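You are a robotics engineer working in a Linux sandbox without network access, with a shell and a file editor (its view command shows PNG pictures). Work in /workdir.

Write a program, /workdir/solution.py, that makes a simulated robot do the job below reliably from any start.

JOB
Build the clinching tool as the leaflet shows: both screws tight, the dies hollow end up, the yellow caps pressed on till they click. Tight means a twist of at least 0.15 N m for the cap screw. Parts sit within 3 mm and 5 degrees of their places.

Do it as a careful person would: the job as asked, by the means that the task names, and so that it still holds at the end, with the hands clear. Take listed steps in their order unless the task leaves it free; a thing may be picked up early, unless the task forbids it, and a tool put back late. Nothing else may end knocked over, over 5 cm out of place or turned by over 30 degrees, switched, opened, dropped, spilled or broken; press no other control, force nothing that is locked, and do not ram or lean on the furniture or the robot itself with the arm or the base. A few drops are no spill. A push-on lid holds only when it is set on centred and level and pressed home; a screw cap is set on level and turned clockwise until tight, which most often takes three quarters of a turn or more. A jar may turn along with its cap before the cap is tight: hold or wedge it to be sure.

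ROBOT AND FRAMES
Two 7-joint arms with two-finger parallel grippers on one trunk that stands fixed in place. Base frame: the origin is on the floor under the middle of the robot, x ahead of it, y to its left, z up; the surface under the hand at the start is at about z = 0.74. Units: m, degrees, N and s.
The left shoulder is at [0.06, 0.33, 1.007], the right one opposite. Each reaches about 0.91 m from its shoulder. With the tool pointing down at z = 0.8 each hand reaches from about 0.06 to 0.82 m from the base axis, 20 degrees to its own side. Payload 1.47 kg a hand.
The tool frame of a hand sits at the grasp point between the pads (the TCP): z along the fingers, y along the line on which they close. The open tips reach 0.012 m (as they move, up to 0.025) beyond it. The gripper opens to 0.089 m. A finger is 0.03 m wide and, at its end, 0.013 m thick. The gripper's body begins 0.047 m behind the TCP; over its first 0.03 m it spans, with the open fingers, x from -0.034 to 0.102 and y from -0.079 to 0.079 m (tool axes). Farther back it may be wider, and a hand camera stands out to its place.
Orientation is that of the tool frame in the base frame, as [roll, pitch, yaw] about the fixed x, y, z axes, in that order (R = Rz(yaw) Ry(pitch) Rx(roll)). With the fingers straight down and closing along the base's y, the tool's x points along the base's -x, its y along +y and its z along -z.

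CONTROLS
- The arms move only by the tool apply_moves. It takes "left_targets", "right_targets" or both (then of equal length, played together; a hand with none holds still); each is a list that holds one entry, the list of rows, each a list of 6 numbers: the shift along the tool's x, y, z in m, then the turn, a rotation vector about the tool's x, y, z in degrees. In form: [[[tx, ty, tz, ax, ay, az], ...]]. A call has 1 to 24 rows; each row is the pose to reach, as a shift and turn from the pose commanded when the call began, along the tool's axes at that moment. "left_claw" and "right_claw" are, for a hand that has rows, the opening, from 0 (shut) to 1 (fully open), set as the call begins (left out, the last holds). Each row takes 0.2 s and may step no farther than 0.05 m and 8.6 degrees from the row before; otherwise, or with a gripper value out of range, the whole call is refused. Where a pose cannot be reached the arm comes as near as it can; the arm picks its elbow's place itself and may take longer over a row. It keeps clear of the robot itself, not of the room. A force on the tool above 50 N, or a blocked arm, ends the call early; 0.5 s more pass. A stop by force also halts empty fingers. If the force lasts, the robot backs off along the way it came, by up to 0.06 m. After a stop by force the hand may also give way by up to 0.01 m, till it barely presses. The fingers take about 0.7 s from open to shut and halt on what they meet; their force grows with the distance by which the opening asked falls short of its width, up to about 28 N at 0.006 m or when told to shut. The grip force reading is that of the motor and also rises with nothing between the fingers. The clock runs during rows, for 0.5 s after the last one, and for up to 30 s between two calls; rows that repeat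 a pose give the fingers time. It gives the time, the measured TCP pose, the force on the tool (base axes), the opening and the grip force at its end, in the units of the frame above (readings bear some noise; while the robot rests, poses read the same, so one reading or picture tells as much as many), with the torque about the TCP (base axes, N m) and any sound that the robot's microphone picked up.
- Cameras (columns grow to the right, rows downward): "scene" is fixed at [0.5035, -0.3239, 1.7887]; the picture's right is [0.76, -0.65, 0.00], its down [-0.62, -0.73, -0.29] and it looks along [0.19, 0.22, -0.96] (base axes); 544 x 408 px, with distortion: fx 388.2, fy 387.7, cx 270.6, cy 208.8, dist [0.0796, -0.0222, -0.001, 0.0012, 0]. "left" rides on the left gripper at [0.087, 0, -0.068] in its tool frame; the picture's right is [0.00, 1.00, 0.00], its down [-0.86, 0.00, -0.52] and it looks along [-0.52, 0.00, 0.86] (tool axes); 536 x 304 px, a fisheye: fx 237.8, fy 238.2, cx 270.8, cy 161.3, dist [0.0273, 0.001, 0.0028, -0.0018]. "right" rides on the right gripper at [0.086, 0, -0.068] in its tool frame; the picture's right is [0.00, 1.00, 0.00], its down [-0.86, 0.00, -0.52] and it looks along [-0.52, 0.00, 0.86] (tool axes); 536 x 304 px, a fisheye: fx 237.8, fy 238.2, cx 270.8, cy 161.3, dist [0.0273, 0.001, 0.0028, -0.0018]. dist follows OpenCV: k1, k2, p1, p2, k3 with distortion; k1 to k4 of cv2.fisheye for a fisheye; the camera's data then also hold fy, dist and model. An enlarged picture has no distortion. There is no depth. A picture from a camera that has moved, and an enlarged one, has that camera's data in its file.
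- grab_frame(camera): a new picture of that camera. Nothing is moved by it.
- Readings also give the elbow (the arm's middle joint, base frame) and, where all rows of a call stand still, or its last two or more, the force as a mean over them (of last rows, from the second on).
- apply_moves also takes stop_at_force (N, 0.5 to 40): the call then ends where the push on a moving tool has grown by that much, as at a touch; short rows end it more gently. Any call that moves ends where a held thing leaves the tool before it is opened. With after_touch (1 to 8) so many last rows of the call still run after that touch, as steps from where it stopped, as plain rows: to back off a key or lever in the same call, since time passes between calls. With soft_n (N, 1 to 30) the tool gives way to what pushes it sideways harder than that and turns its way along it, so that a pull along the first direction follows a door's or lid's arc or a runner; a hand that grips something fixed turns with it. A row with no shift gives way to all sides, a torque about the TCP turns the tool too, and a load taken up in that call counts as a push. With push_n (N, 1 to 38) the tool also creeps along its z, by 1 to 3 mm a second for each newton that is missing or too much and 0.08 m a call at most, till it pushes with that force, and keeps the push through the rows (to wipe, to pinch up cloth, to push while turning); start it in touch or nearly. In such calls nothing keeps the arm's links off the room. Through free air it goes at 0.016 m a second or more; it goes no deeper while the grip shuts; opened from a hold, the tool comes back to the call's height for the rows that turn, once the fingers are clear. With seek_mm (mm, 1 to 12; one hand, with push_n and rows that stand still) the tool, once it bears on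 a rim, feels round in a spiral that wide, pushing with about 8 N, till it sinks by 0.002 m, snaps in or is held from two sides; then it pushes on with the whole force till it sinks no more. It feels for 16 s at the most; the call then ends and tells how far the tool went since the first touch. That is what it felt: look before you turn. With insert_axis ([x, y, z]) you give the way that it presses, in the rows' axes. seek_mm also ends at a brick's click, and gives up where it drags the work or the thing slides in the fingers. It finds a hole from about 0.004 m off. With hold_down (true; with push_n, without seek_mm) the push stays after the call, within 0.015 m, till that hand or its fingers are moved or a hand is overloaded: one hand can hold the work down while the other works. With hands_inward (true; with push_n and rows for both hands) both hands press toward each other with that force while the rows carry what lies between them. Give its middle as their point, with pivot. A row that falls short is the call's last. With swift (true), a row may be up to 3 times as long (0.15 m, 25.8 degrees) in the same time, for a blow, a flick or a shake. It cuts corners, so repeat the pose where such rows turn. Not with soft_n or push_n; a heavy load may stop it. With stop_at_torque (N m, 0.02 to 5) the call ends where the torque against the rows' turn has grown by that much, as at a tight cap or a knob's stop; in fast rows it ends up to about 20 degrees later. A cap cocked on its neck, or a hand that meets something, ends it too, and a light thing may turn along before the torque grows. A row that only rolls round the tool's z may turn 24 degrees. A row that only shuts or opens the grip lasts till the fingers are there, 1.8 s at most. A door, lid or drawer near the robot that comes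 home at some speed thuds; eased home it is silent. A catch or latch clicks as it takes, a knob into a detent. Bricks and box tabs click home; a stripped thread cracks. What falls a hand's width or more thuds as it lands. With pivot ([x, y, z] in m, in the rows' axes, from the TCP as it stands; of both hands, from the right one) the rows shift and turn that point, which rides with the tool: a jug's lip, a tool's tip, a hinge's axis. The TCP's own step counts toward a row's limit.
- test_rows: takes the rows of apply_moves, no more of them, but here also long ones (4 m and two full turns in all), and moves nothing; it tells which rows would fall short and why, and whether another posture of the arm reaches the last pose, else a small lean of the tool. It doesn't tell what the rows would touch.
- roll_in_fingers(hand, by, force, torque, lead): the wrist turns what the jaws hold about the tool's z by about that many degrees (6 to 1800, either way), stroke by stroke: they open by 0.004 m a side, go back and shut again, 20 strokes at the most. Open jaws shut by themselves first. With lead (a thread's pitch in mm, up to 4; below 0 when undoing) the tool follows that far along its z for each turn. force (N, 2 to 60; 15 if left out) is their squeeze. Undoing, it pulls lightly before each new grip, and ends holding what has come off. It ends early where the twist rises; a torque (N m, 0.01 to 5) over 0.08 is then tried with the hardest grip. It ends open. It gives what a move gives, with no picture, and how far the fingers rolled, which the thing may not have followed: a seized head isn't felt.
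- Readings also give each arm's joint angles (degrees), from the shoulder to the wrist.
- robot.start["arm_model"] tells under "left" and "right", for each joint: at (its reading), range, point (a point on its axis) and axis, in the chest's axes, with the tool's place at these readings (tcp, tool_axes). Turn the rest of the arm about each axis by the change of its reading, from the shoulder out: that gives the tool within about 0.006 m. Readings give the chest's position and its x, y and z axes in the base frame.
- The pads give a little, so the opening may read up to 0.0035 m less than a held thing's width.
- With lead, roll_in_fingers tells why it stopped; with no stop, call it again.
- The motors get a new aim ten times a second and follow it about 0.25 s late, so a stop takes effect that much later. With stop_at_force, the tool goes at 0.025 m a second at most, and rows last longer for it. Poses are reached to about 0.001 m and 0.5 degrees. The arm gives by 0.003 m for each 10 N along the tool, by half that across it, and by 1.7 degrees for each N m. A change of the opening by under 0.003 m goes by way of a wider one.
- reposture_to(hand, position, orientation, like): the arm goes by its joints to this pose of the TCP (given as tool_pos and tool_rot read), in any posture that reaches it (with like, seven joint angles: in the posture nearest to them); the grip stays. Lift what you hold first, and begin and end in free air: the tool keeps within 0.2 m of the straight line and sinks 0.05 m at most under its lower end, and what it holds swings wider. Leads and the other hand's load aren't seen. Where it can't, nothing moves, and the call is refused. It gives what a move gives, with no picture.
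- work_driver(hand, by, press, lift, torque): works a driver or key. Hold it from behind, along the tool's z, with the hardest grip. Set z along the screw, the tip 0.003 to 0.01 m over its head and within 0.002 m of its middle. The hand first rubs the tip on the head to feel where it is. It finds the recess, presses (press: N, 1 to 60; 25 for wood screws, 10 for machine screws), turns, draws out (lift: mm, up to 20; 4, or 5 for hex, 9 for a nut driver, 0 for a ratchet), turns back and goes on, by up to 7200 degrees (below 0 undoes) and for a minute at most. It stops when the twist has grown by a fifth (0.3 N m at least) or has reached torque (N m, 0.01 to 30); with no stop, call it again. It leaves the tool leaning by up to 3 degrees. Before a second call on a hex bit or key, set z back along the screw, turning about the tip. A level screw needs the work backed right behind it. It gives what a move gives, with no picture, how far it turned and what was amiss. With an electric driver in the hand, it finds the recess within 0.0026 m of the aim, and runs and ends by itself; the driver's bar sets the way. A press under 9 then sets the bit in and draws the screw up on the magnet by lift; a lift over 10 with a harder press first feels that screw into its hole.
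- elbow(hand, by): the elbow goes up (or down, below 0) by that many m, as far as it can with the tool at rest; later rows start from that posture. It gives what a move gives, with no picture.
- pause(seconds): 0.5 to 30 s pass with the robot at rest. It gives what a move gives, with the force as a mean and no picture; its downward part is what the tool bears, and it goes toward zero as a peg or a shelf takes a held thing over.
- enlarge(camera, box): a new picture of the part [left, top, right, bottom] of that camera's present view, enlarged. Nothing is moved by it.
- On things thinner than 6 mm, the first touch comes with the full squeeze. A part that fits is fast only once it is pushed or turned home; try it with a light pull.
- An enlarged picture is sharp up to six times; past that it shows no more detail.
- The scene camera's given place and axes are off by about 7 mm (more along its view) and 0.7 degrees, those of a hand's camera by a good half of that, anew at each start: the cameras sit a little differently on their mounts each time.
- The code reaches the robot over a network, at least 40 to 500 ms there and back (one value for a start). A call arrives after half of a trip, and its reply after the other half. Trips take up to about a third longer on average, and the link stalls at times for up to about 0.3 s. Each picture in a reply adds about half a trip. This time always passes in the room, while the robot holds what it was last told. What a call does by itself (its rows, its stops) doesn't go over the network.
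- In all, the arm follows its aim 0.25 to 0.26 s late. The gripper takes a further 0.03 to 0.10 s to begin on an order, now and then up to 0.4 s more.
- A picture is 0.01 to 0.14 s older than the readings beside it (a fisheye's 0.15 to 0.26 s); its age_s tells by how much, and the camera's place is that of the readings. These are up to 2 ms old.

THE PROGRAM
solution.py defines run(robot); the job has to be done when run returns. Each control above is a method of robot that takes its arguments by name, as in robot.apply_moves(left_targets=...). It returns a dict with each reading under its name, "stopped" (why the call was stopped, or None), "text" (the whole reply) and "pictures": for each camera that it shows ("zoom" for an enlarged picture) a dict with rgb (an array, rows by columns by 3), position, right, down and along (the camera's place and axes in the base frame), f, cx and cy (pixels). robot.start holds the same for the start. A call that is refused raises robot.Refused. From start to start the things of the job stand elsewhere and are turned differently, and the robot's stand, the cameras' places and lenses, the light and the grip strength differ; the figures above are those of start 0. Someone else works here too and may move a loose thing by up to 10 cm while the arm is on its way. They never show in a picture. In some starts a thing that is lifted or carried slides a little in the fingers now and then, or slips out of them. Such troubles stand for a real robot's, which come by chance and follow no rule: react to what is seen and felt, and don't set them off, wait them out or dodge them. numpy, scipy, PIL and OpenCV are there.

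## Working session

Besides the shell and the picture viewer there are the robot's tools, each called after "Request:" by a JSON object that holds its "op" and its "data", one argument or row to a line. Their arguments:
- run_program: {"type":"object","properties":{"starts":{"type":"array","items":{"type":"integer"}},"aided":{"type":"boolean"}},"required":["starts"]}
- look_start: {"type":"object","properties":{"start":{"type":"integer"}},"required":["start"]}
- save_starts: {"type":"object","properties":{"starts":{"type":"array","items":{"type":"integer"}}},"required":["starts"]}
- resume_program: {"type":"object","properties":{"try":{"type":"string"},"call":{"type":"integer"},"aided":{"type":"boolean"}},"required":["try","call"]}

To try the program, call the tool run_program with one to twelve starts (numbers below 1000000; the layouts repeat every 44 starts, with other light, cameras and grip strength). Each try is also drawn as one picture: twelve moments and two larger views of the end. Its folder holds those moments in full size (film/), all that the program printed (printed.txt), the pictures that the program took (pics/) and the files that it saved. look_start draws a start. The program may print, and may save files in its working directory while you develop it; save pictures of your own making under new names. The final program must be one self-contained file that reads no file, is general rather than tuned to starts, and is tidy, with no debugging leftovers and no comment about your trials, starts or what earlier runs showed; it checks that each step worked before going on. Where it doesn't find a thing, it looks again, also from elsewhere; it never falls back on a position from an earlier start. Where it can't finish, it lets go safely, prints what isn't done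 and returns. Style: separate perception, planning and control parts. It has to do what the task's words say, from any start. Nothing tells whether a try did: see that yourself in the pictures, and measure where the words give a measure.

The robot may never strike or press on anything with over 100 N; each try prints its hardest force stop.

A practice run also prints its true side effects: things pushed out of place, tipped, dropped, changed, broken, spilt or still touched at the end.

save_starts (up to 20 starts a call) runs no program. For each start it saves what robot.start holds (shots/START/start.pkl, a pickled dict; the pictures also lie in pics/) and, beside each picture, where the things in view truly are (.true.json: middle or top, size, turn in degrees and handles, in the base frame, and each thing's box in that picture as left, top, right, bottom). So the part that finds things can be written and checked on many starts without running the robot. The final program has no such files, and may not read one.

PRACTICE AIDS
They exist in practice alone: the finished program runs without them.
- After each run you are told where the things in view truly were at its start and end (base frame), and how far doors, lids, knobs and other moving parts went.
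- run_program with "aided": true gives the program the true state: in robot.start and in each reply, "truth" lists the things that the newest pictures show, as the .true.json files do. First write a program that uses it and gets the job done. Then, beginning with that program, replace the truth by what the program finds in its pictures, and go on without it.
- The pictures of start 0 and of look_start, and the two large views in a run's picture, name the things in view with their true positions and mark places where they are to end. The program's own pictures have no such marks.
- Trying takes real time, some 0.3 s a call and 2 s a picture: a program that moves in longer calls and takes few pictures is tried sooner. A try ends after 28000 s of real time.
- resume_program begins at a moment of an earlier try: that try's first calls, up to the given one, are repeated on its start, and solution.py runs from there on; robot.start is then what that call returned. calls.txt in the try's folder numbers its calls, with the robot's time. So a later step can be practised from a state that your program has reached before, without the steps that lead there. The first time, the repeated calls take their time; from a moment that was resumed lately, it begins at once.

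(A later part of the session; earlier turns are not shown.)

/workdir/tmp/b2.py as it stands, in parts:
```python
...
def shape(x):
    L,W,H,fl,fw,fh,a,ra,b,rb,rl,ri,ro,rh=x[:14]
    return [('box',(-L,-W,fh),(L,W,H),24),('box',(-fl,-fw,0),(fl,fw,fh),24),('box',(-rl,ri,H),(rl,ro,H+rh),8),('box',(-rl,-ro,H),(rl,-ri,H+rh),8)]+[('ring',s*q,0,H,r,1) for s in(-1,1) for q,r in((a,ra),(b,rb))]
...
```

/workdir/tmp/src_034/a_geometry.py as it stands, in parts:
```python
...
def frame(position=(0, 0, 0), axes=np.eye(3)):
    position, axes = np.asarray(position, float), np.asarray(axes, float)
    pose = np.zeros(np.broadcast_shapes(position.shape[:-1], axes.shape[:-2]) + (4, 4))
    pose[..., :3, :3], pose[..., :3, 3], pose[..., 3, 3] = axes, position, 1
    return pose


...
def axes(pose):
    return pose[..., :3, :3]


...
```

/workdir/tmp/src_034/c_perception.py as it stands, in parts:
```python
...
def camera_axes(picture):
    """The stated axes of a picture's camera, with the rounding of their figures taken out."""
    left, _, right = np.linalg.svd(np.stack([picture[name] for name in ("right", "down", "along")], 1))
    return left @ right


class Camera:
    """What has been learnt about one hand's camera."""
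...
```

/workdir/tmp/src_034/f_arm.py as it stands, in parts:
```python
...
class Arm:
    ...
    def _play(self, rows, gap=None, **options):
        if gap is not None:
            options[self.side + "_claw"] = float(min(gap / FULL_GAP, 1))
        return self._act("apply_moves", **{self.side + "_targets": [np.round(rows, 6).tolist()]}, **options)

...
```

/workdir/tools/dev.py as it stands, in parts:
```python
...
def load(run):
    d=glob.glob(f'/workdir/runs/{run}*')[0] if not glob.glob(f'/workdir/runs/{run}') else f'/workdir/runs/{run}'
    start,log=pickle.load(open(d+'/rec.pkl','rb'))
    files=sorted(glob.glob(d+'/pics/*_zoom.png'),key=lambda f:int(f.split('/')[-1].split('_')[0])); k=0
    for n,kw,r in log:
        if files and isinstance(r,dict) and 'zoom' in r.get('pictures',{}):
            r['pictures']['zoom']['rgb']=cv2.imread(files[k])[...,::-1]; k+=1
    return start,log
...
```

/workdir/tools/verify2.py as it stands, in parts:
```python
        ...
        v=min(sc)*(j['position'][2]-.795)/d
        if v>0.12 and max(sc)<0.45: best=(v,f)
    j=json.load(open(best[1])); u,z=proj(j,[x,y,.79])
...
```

View /workdir/tmp/a.png

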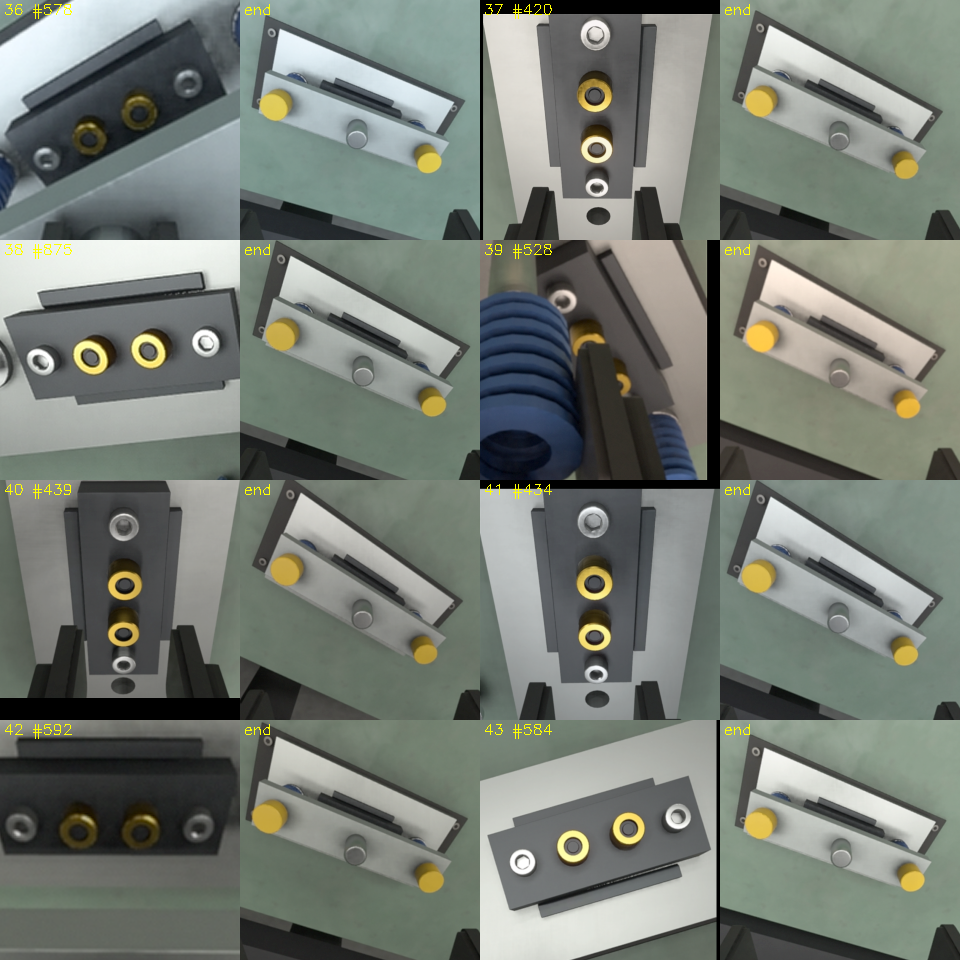

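```bash
cd /workdir; sed -i 's/if v>0.12 and max(sc)<0.45: best=(v,f)/if v>0.12 and max(sc)<0.45 and int(f.split("\/")[-1][:-10])<int(__import__("os").environ.get("MAXCALL",9999)): best=(v,f)/' tools/verify2.py; MAXCALL=500 python3 tools/verify2.py 034 39:.42:.05
```

```text
(no output)
```

View /workdir/tmp/a.png

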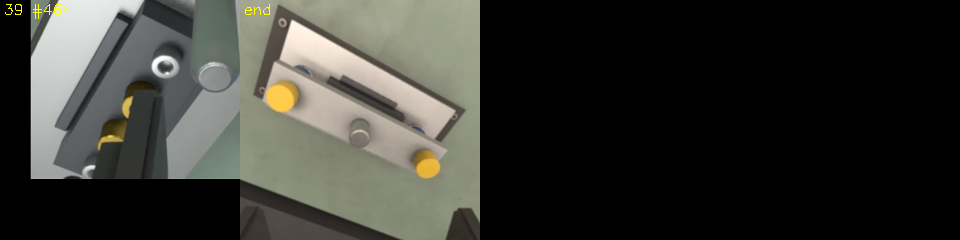

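View /workdir/runs/034_start38/film.png

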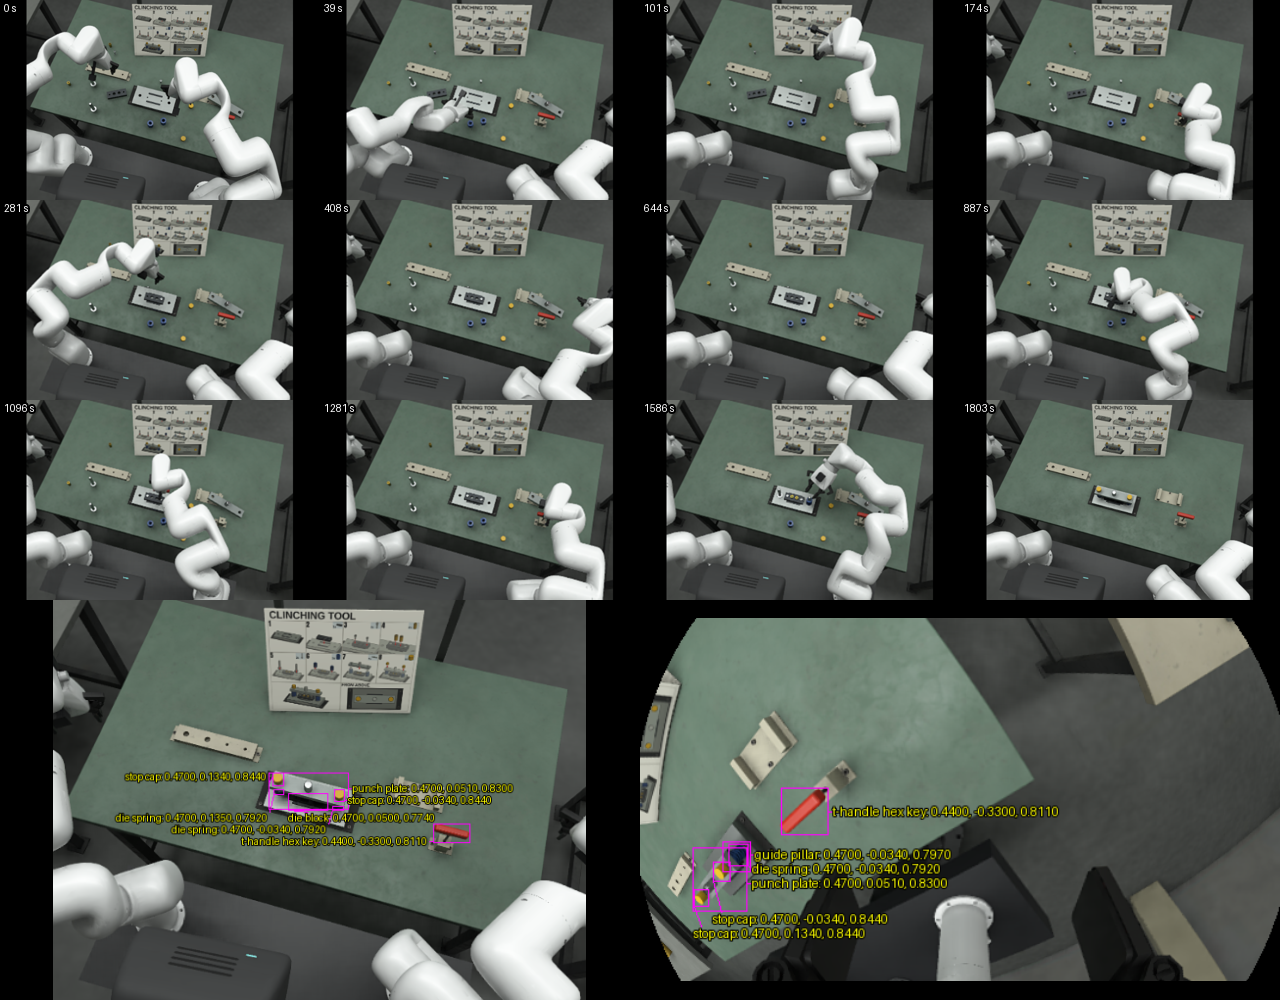

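View /workdir/runs/034_start43/film.png

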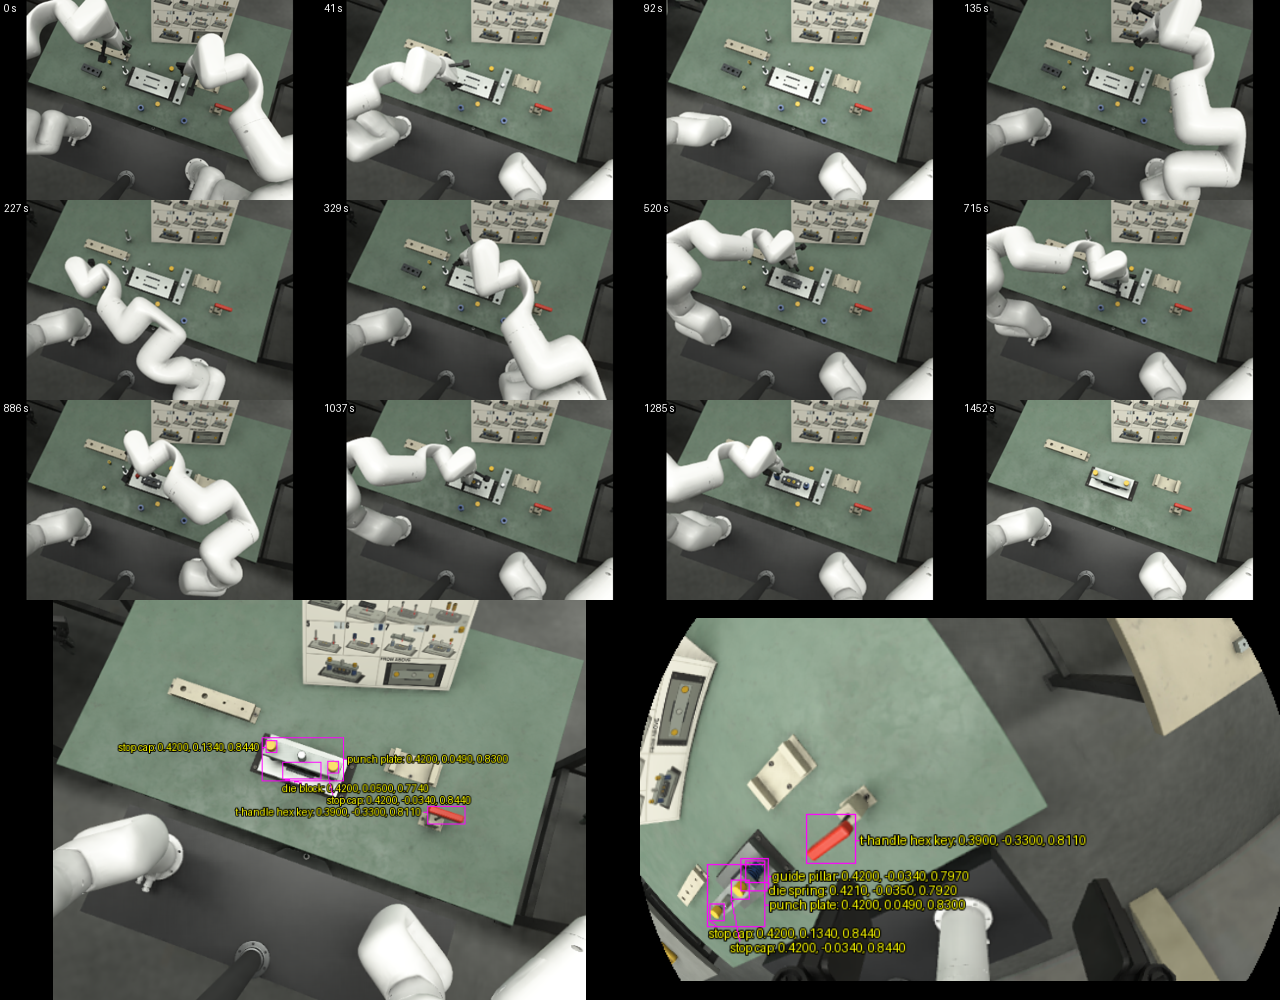

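```bash
cd /workdir; cat > tools/strip.py <<'E'
import glob,cv2,numpy as np,sys
run,a0,b0,size,cols=sys.argv[1],int(sys.argv[2]),int(sys.argv[3]),int(sys.argv[4]),int(sys.argv[5])
fs=sorted(glob.glob(f'/workdir/runs/{run}/pics/*_zoom.png'),key=lambda f:int(f.split('/')[-1].split('_')[0]))
ims=[]
for f in fs:
    n=int(f.split('/')[-1].split('_')[0])
    if a0<=n<=b0:
        a=cv2.imread(f); s=size/max(a.shape[:2]); a=cv2.resize(a,None,fx=s,fy=s,interpolation=cv2.INTER_AREA); o=np.zeros((size,size,3),np.uint8); o[:a.shape[0],:a.shape[1]]=a[:size,:size]
        cv2.putText(o,str(n),(3,14),0,0.5,(0,255,255),1); ims.append(o)
while len(ims)%cols: ims.append(ims[0]*0)
cv2.imwrite(sys.argv[6] if len(sys.argv)>6 else '/workdir/tmp/a.png',np.vstack([np.hstack(ims[i:i+cols]) for i in range(0,len(ims),cols)]))
E
python3 tools/strip.py 034_start39 405 462 180 6; python3 tools/strip.py 034_start38 190 520 140 10 tmp/b.png
```

```text
(no output)
```

View /workdir/tmp/a.png

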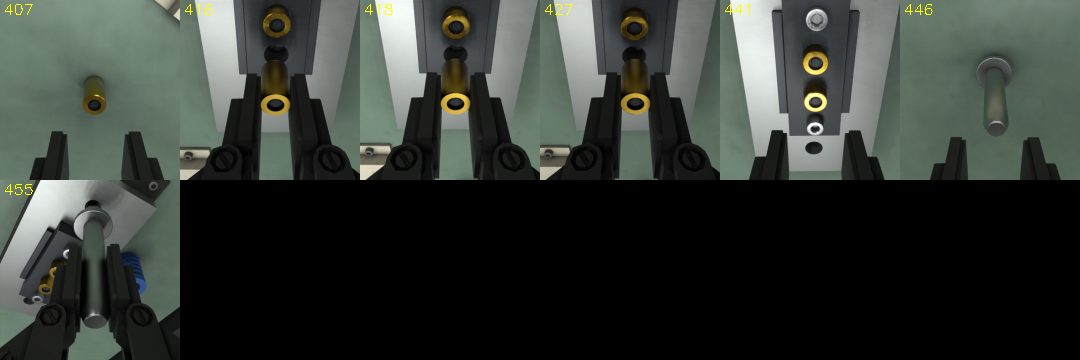

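View /workdir/tmp/b.png

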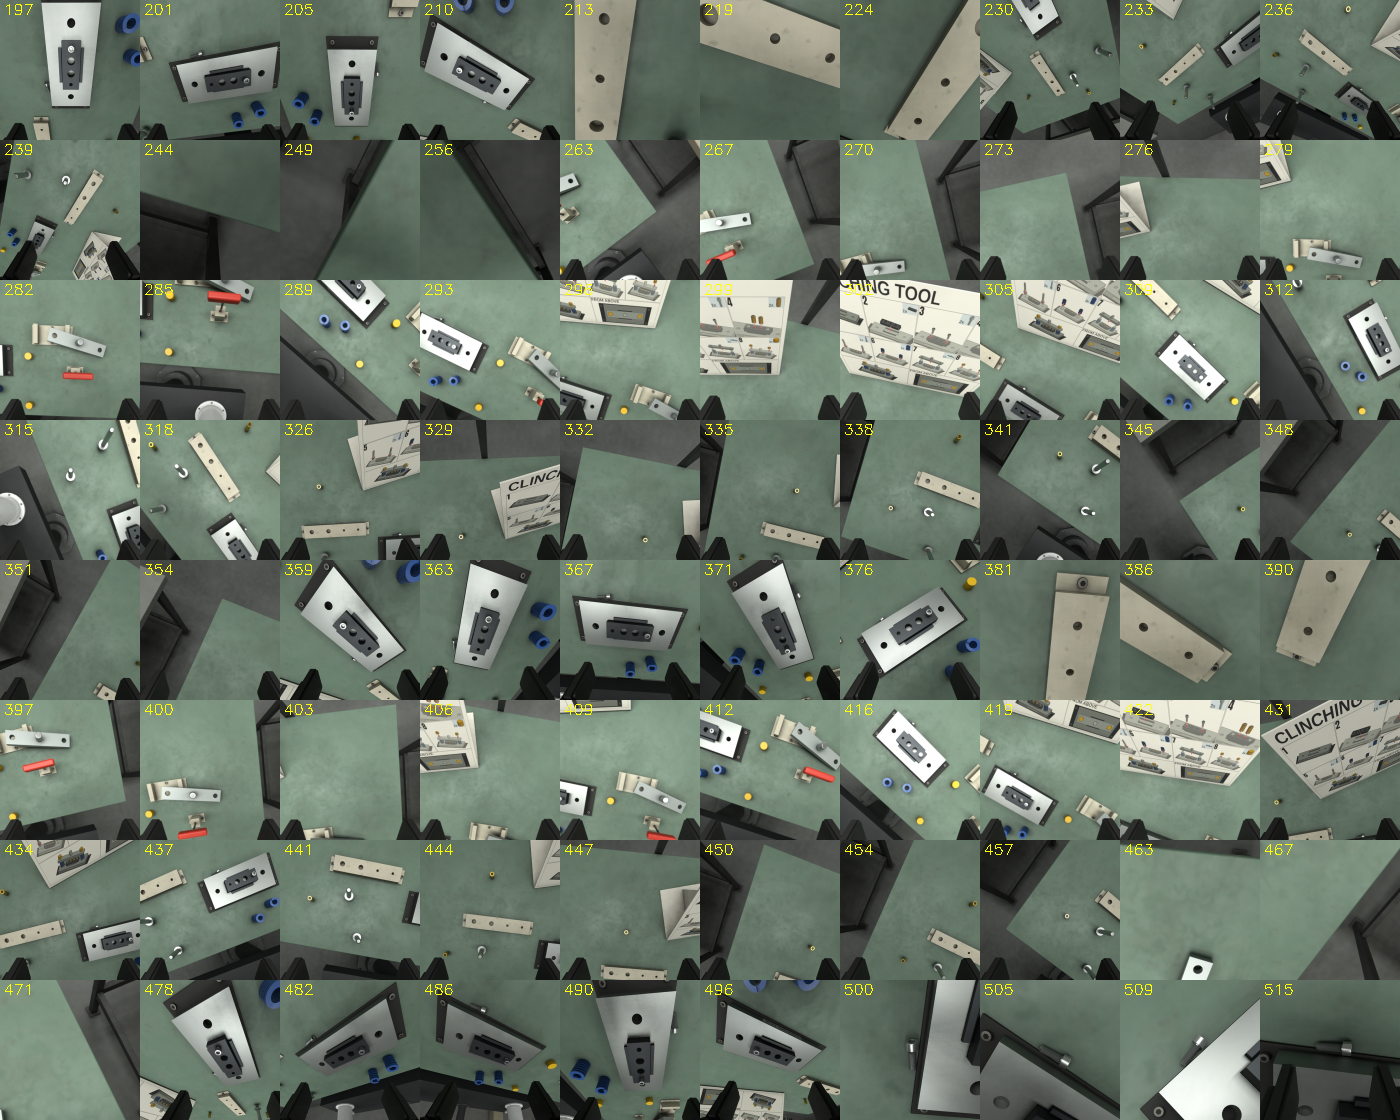

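```bash
cd /workdir; cat > tools/clean.py <<'E'
"""views of a clean run, rebuilt from its pictures"""
def cleanviews(run):
    d=f'/workdir/runs/{run}/pics/'; cams={h:S.Camera() for h in('left','right')}; out=[]
    # the tool points straight down at the start
    j=json.load(open(d+'000_left.json')); 
    T0=S.frame((0,0,0),Rot.from_euler('xyz',[180,0,180],degrees=True).as_matrix())
    eye=S.frame(S.CAMERA_PLACE,S.axes(T0).T@S.camera_axes(j))
    for f in sorted(glob.glob(d+'*_zoom.json'),key=lambda f:int(f.split('/')[-1].split('_')[0])):
        p=json.load(open(f)); p['rgb']=cv2.imread(f[:-4]+'png')[...,::-1]; out.append((int(f.split('/')[-1].split('_')[0]),p))
    return out,eye,cams
E
python3 - <<'E'
exec(open('/workdir/tools/dev.py').read()); exec(open('/workdir/tools/clean.py').read())
P,eye,cams=cleanviews('034_start38')
print(json.load(open('/workdir/runs/034_start38/pics/000_left.json')))
for c,p in P[:70]:
    a=p['rgb'].reshape(-1,3).astype(float)+1; g=a[:,1]/(a[:,0]+a[:,2]); m=np.median(a[g>np.percentile(g,70)],0)
    print(c,p['age_s'],np.round(p['position'],2),p['rgb'].shape[:2],p['f'],(m/m[1]).round(2))
E
sed -n '150,200p' runs/034_start38/calls.txt | tr '\n' ';' | sed 's/apply_moves/a/g'
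```

```text
{'position': [0.3738, 0.2939, 1.0821], 'right': [0.0011, 1.0, 0.0012], 'down': [0.8563, -0.0016, 0.5166], 'along': [0.5166, 0.0005, -0.8563], 'f': 237.8, 'cx': 270.8, 'cy': 161.3, 'fy': 238.2, 'dist': [0.0273, 0.001, 0.0028, -0.0018], 'model': 'fisheye', 'age_s': 0.197}
8 0.198 [0.5  0.16 1.27] (536, 536) 199.1 [0.84 1.   0.87]
10 0.172 [ 0.5  -0.16  1.27] (536, 536) 199.1 [0.84 1.   0.86]
19 0.213 [0.45 0.03 1.03] (536, 536) 431.8 [0.84 1.   0.87]
24 0.189 [0.46 0.06 1.03] (536, 536) 408.2 [0.84 1.   0.86]
28 0.192 [0.39 0.07 1.02] (536, 536) 401.9 [0.84 1.   0.86]
34 0.214 [0.47 0.04 1.04] (536, 536) 396.4 [0.85 1.   0.86]
39 0.217 [0.38 0.19 1.18] (536, 536) 424.9 [0.85 1.   0.87]
42 0.203 [0.62 0.2  1.18] (536, 536) 426.8 [0.84 1.   0.86]
46 0.211 [0.62 0.38 1.18] (536, 536) 424.9 [0.85 1.   0.87]
49 0.21 [0.38 0.38 1.18] (536, 536) 430.1 [0.84 1.   0.87]
54 0.211 [0.39 0.55 1.18] (536, 536) 426.8 [0.84 1.   0.87]
59 0.193 [0.62 0.55 1.18] (536, 536) 422.8 [0.84 1.   0.87]
67 0.184 [0.49 0.03 1.03] (536, 536) 401.1 [0.85 1.   0.87]
72 0.176 [0.46 0.05 1.04] (536, 536) 397.3 [0.85 1.   0.87]
76 0.179 [ 0.43 -0.03  1.02] (536, 536) 418.3 [0.84 1.   0.86]
81 0.155 [0.48 0.04 1.04] (536, 536) 407.3 [0.85 1.   0.87]
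85 0.16 [0.4  0.   1.18] (536, 536) 423.7 [0.85 1.   0.87]
89 0.172 [0.63 0.   1.18] (536, 536) 425.8 [0.85 1.   0.87]
92 0.183 [ 0.63 -0.17  1.18] (536, 536) 425.8 [0.85 1.   0.87]
96 0.156 [ 0.38 -0.17  1.18] (536, 536) 423.7 [0.85 1.   0.87]
99 0.167 [ 0.38 -0.34  1.18] (536, 536) 423.7 [0.85 1.   0.87]
103 0.183 [ 0.62 -0.34  1.18] (536, 536) 419.7 [0.84 1.   0.87]
107 0.184 [ 0.45 -0.42  1.04] (536, 536) 553.6 [0.84 1.   0.86]
112 0.183 [ 0.52 -0.3   1.04] (536, 536) 552.4 [0.84 1.   0.86]
116 0.18 [ 0.39 -0.25  1.04] (536, 536) 544.1 [0.84 1.   0.87]
121 0.172 [ 0.43 -0.41  0.97] (536, 536) 699.9 [0.86 1.   0.87]
127 0.16 [ 0.53 -0.3   1.01] (536, 536) 704.2 [0.85 1.   0.86]
132 0.166 [ 0.43 -0.28  0.98] (536, 536) 698.4 [0.85 1.   0.87]
142 0.208 [0.49 0.19 0.9 ] (536, 536) 599.1 [0.84 1.   0.86]
149 0.193 [ 0.47 -0.04  0.89] (536, 536) 501.8 [0.84 1.   0.87]
159 0.214 [ 0.47 -0.04  0.92] (536, 536) 634.2 [0.85 1.   0.88]
164 0.212 [0.66 0.01 0.91] (536, 536) 736.3 [0.84 1.   0.87]
171 0.215 [ 0.54 -0.03  0.91] (536, 536) 701.3 [0.85 1.   0.87]
182 0.214 [ 0.55 -0.03  0.93] (536, 536) 736.8 [0.86 1.   0.88]
187 0.191 [0.78 0.35 0.91] (536, 536) 736.8 [0.84 1.   0.86]
197 0.205 [ 0.47 -0.02  1.04] (536, 536) 428.7 [0.83 1.   0.86]
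201 0.197 [0.58 0.07 1.04] (536, 536) 431.0 [0.83 1.   0.86]
205 0.203 [0.47 0.2  1.04] (536, 536) 428.8 [0.83 1.   0.87]
210 0.211 [0.37 0.03 1.04] (536, 536) 435.4 [0.84 1.   0.87]
213 0.202 [0.55 0.25 0.94] (536, 536) 703.3 [0.85 1.   0.88]
219 0.198 [0.6  0.34 0.93] (536, 536) 705.2 [0.83 1.   0.86]
224 0.208 [0.5  0.38 0.94] (536, 536) 704.2 [0.84 1.   0.87]
230 0.208 [0.46 0.18 1.15] (536, 536) 339.1 [0.83 1.   0.86]
233 0.187 [0.65 0.21 1.15] (536, 536) 336.0 [0.84 1.   0.87]
236 0.199 [0.66 0.41 1.15] (536, 536) 336.0 [0.83 1.   0.86]
239 0.208 [0.46 0.45 1.15] (536, 536) 336.0 [0.84 1.   0.87]
244 0.191 [0.43 0.63 0.92] (536, 536) 703.3 [0.83 1.   0.87]
249 0.204 [0.47 0.73 0.92] (536, 536) 705.2 [0.84 1.   0.86]
256 0.189 [0.35 0.74 0.92] (536, 536) 704.2 [0.84 1.   0.87]
263 0.183 [ 0.29 -0.5   1.18] (536, 536) 425.8 [0.86 1.   0.88]
267 0.154 [ 0.48 -0.5   1.18] (536, 536) 423.7 [0.85 1.   0.87]
270 0.166 [ 0.68 -0.5   1.18] (536, 536) 422.8 [0.85 1.   0.87]
273 0.167 [ 0.82 -0.49  1.17] (536, 536) 436.7 [0.85 1.   0.87]
276 0.162 [ 0.82 -0.31  1.17] (536, 536) 430.4 [0.85 1.   0.87]
279 0.156 [ 0.68 -0.31  1.18] (536, 536) 421.6 [0.84 1.   0.86]
282 0.165 [ 0.48 -0.31  1.18] (536, 536) 425.8 [0.85 1.   0.86]
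285 0.153 [ 0.28 -0.31  1.18] (536, 536) 428.1 [0.85 1.   0.87]
289 0.154 [ 0.29 -0.12  1.18] (536, 536) 427.9 [0.86 1.   0.87]
293 0.18 [ 0.48 -0.12  1.18] (536, 536) 426.8 [0.85 1.   0.87]
296 0.158 [ 0.68 -0.11  1.18] (536, 536) 425.8 [0.85 1.   0.87]
299 0.176 [ 0.82 -0.13  1.17] (536, 536) 437.9 [0.85 1.   0.87]
302 0.164 [0.78 0.03 1.16] (536, 536) 433.7 [0.87 1.   0.88]
305 0.162 [0.68 0.08 1.18] (536, 536) 427.9 [0.85 1.   0.86]
309 0.17 [0.49 0.08 1.18] (536, 536) 430.1 [0.85 1.   0.86]
312 0.155 [0.29 0.07 1.18] (536, 536) 427.9 [0.85 1.   0.87]
315 0.153 [0.29 0.27 1.18] (536, 536) 421.7 [0.86 1.   0.88]
318 0.161 [0.49 0.28 1.18] (536, 536) 425.8 [0.85 1.   0.87]
326 0.192 [0.68 0.29 1.18] (536, 536) 422.8 [0.85 1.   0.87]
329 0.214 [0.82 0.29 1.17] (536, 536) 429.4 [0.85 1.   0.87]
332 0.209 [0.82 0.47 1.17] (536, 536) 437.7 [0.84 1.   0.87]
150 246.4 s a;151 247.6 s a;152 248.9 s a;153 250.1 s a;154 251.5 s a;155 253.3 s a;156 253.4 s enlarge;157 254.3 s test_rows;158 254.6 s test_rows;159 254.7 s test_rows;160 259.5 s a;161 259.6 s enlarge;162 260.9 s a;163 263.5 s a;164 264.9 s a;165 266.6 s a;166 271.7 s a;167 272.0 s test_rows;168 272.1 s test_rows;169 276.5 s a;170 276.6 s enlarge;171 276.9 s test_rows;172 281.3 s a;173 281.4 s enlarge;174 281.7 s test_rows;175 286.5 s a;176 287.3 s a;177 287.4 s enlarge;178 287.8 s test_rows;179 292.6 s a;180 297.0 s a;181 297.1 s enlarge;182 306.5 s test_rows;183 310.9 s a;184 311.0 s enlarge;185 311.3 s test_rows;186 311.5 s test_rows;187 316.3 s a;188 317.1 s a;189 317.2 s enlarge;190 317.5 s test_rows;191 317.6 s test_rows;192 322.5 s a;193 323.3 s a;194 323.4 s enlarge;195 327.5 s test_rows;196 327.7 s test_rows;197 332.5 s a;198 336.9 s a;199 337.0 s enlarge;200 337.3 s test_rows;
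```

```bash
cd /workdir; cat > tmp/mk38.py <<'E'
exec(open('/workdir/tools/dev.py').read()); exec(open('/workdir/tools/clean.py').read())
P,eye,cams=cleanviews('034_start38')
print([(c,p['age_s']) for c,p in P if 330<c<560])
E
python3 tmp/mk38.py; python3 - <<'E'
import cv2,numpy as np
ims=[]
for n,c in((197,None),(201,None),(205,None),(210,None),(500,None),(505,None)):
    a=cv2.imread(f'/workdir/runs/034_start38/pics/{n}_zoom.png'); a=np.uint8(255*(a/255.)**0.7); ims.append(cv2.resize(a,(400,400),interpolation=cv2.INTER_AREA))
cv2.imwrite('/workdir/tmp/a.png',np.vstack([np.hstack(ims[:3]),np.hstack(ims[3:])]))
E
```

```text
[(332, 0.209), (335, 0.193), (338, 0.198), (341, 0.206), (345, 0.215), (348, 0.21), (351, 0.218), (354, 0.205), (359, 0.219), (363, 0.19), (367, 0.212), (371, 0.2), (376, 0.204), (381, 0.218), (386, 0.219), (390, 0.195), (397, 0.169), (400, 0.177), (403, 0.162), (406, 0.157), (409, 0.162), (412, 0.157), (416, 0.172), (419, 0.181), (422, 0.169), (431, 0.214), (434, 0.206), (437, 0.215), (441, 0.197), (444, 0.205), (447, 0.2), (450, 0.198), (454, 0.193), (457, 0.201), (463, 0.17), (467, 0.184), (471, 0.159), (478, 0.203), (482, 0.219), (486, 0.216), (490, 0.19), (496, 0.195), (500, 0.195), (505, 0.213), (509, 0.186), (515, 0.189), (521, 0.195), (523, 0.192), (531, 0.215), (540, 0.175), (548, 0.172), (550, 0.162), (552, 0.173), (558, 0.161)]
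```

View /workdir/tmp/a.png

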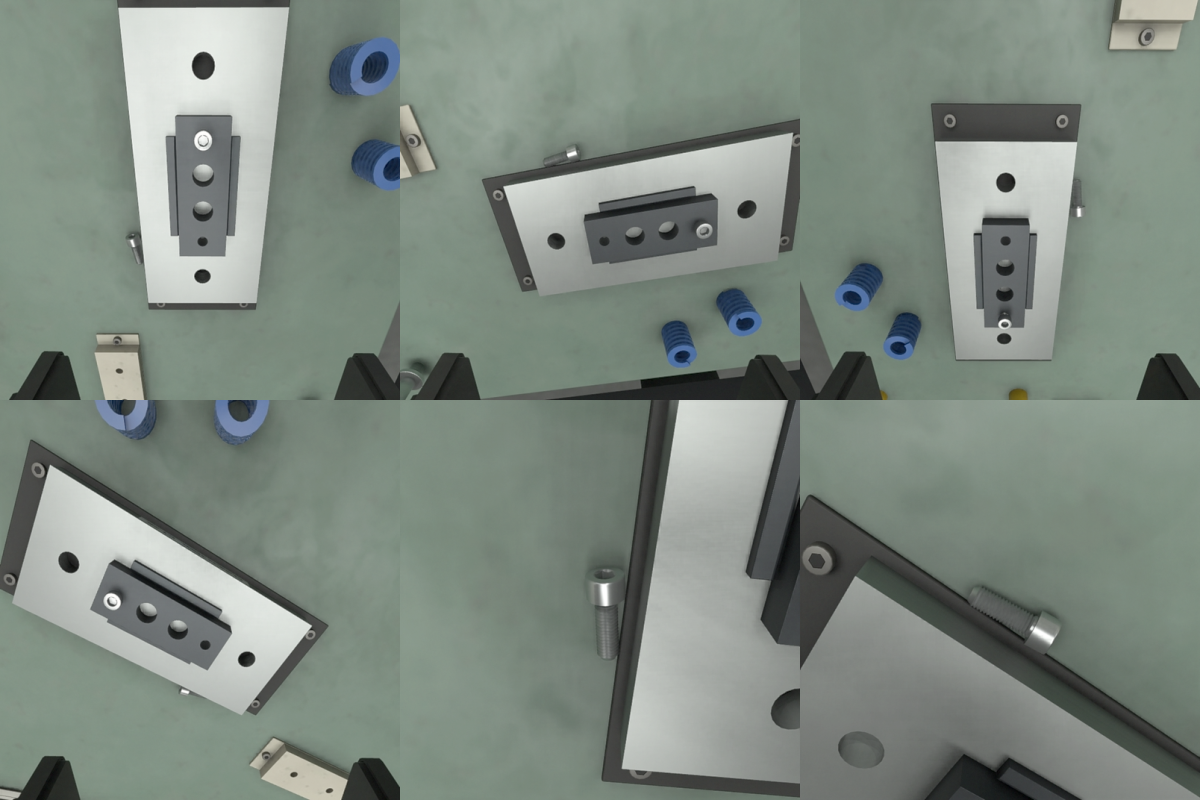

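```bash
cd /workdir && md5sum solution.py tmp/final_034.py && cat src/*.py | md5sum && wc -l solution.py src/*.py && ls tools && ls | head -50
```

```text
8dffc5231ee7a9a21cbc935d183b461a  solution.py
8dffc5231ee7a9a21cbc935d183b461a  tmp/final_034.py
8dffc5231ee7a9a21cbc935d183b461a  -
  2444 solution.py
   279 src/a_geometry.py
   192 src/b_models.py
   600 src/c_perception.py
   123 src/d_bench.py
   391 src/e_planning.py
   214 src/f_arm.py
   151 src/g_eyes.py
   209 src/h_hands.py
    77 src/i_screws.py
   208 src/j_job.py
  4888 total
build.sh
clean.py
dev.py
dimfit.py
drops.py
ed.py
explib.py
keydrop.py
meas.py
montage.py
regrip.py
strip.py
tab.py
tail.py
trace.py
verify.py
verify2.py
__pycache__
pics
runs
shots
solution.py
src
start0
tmp
tools
```

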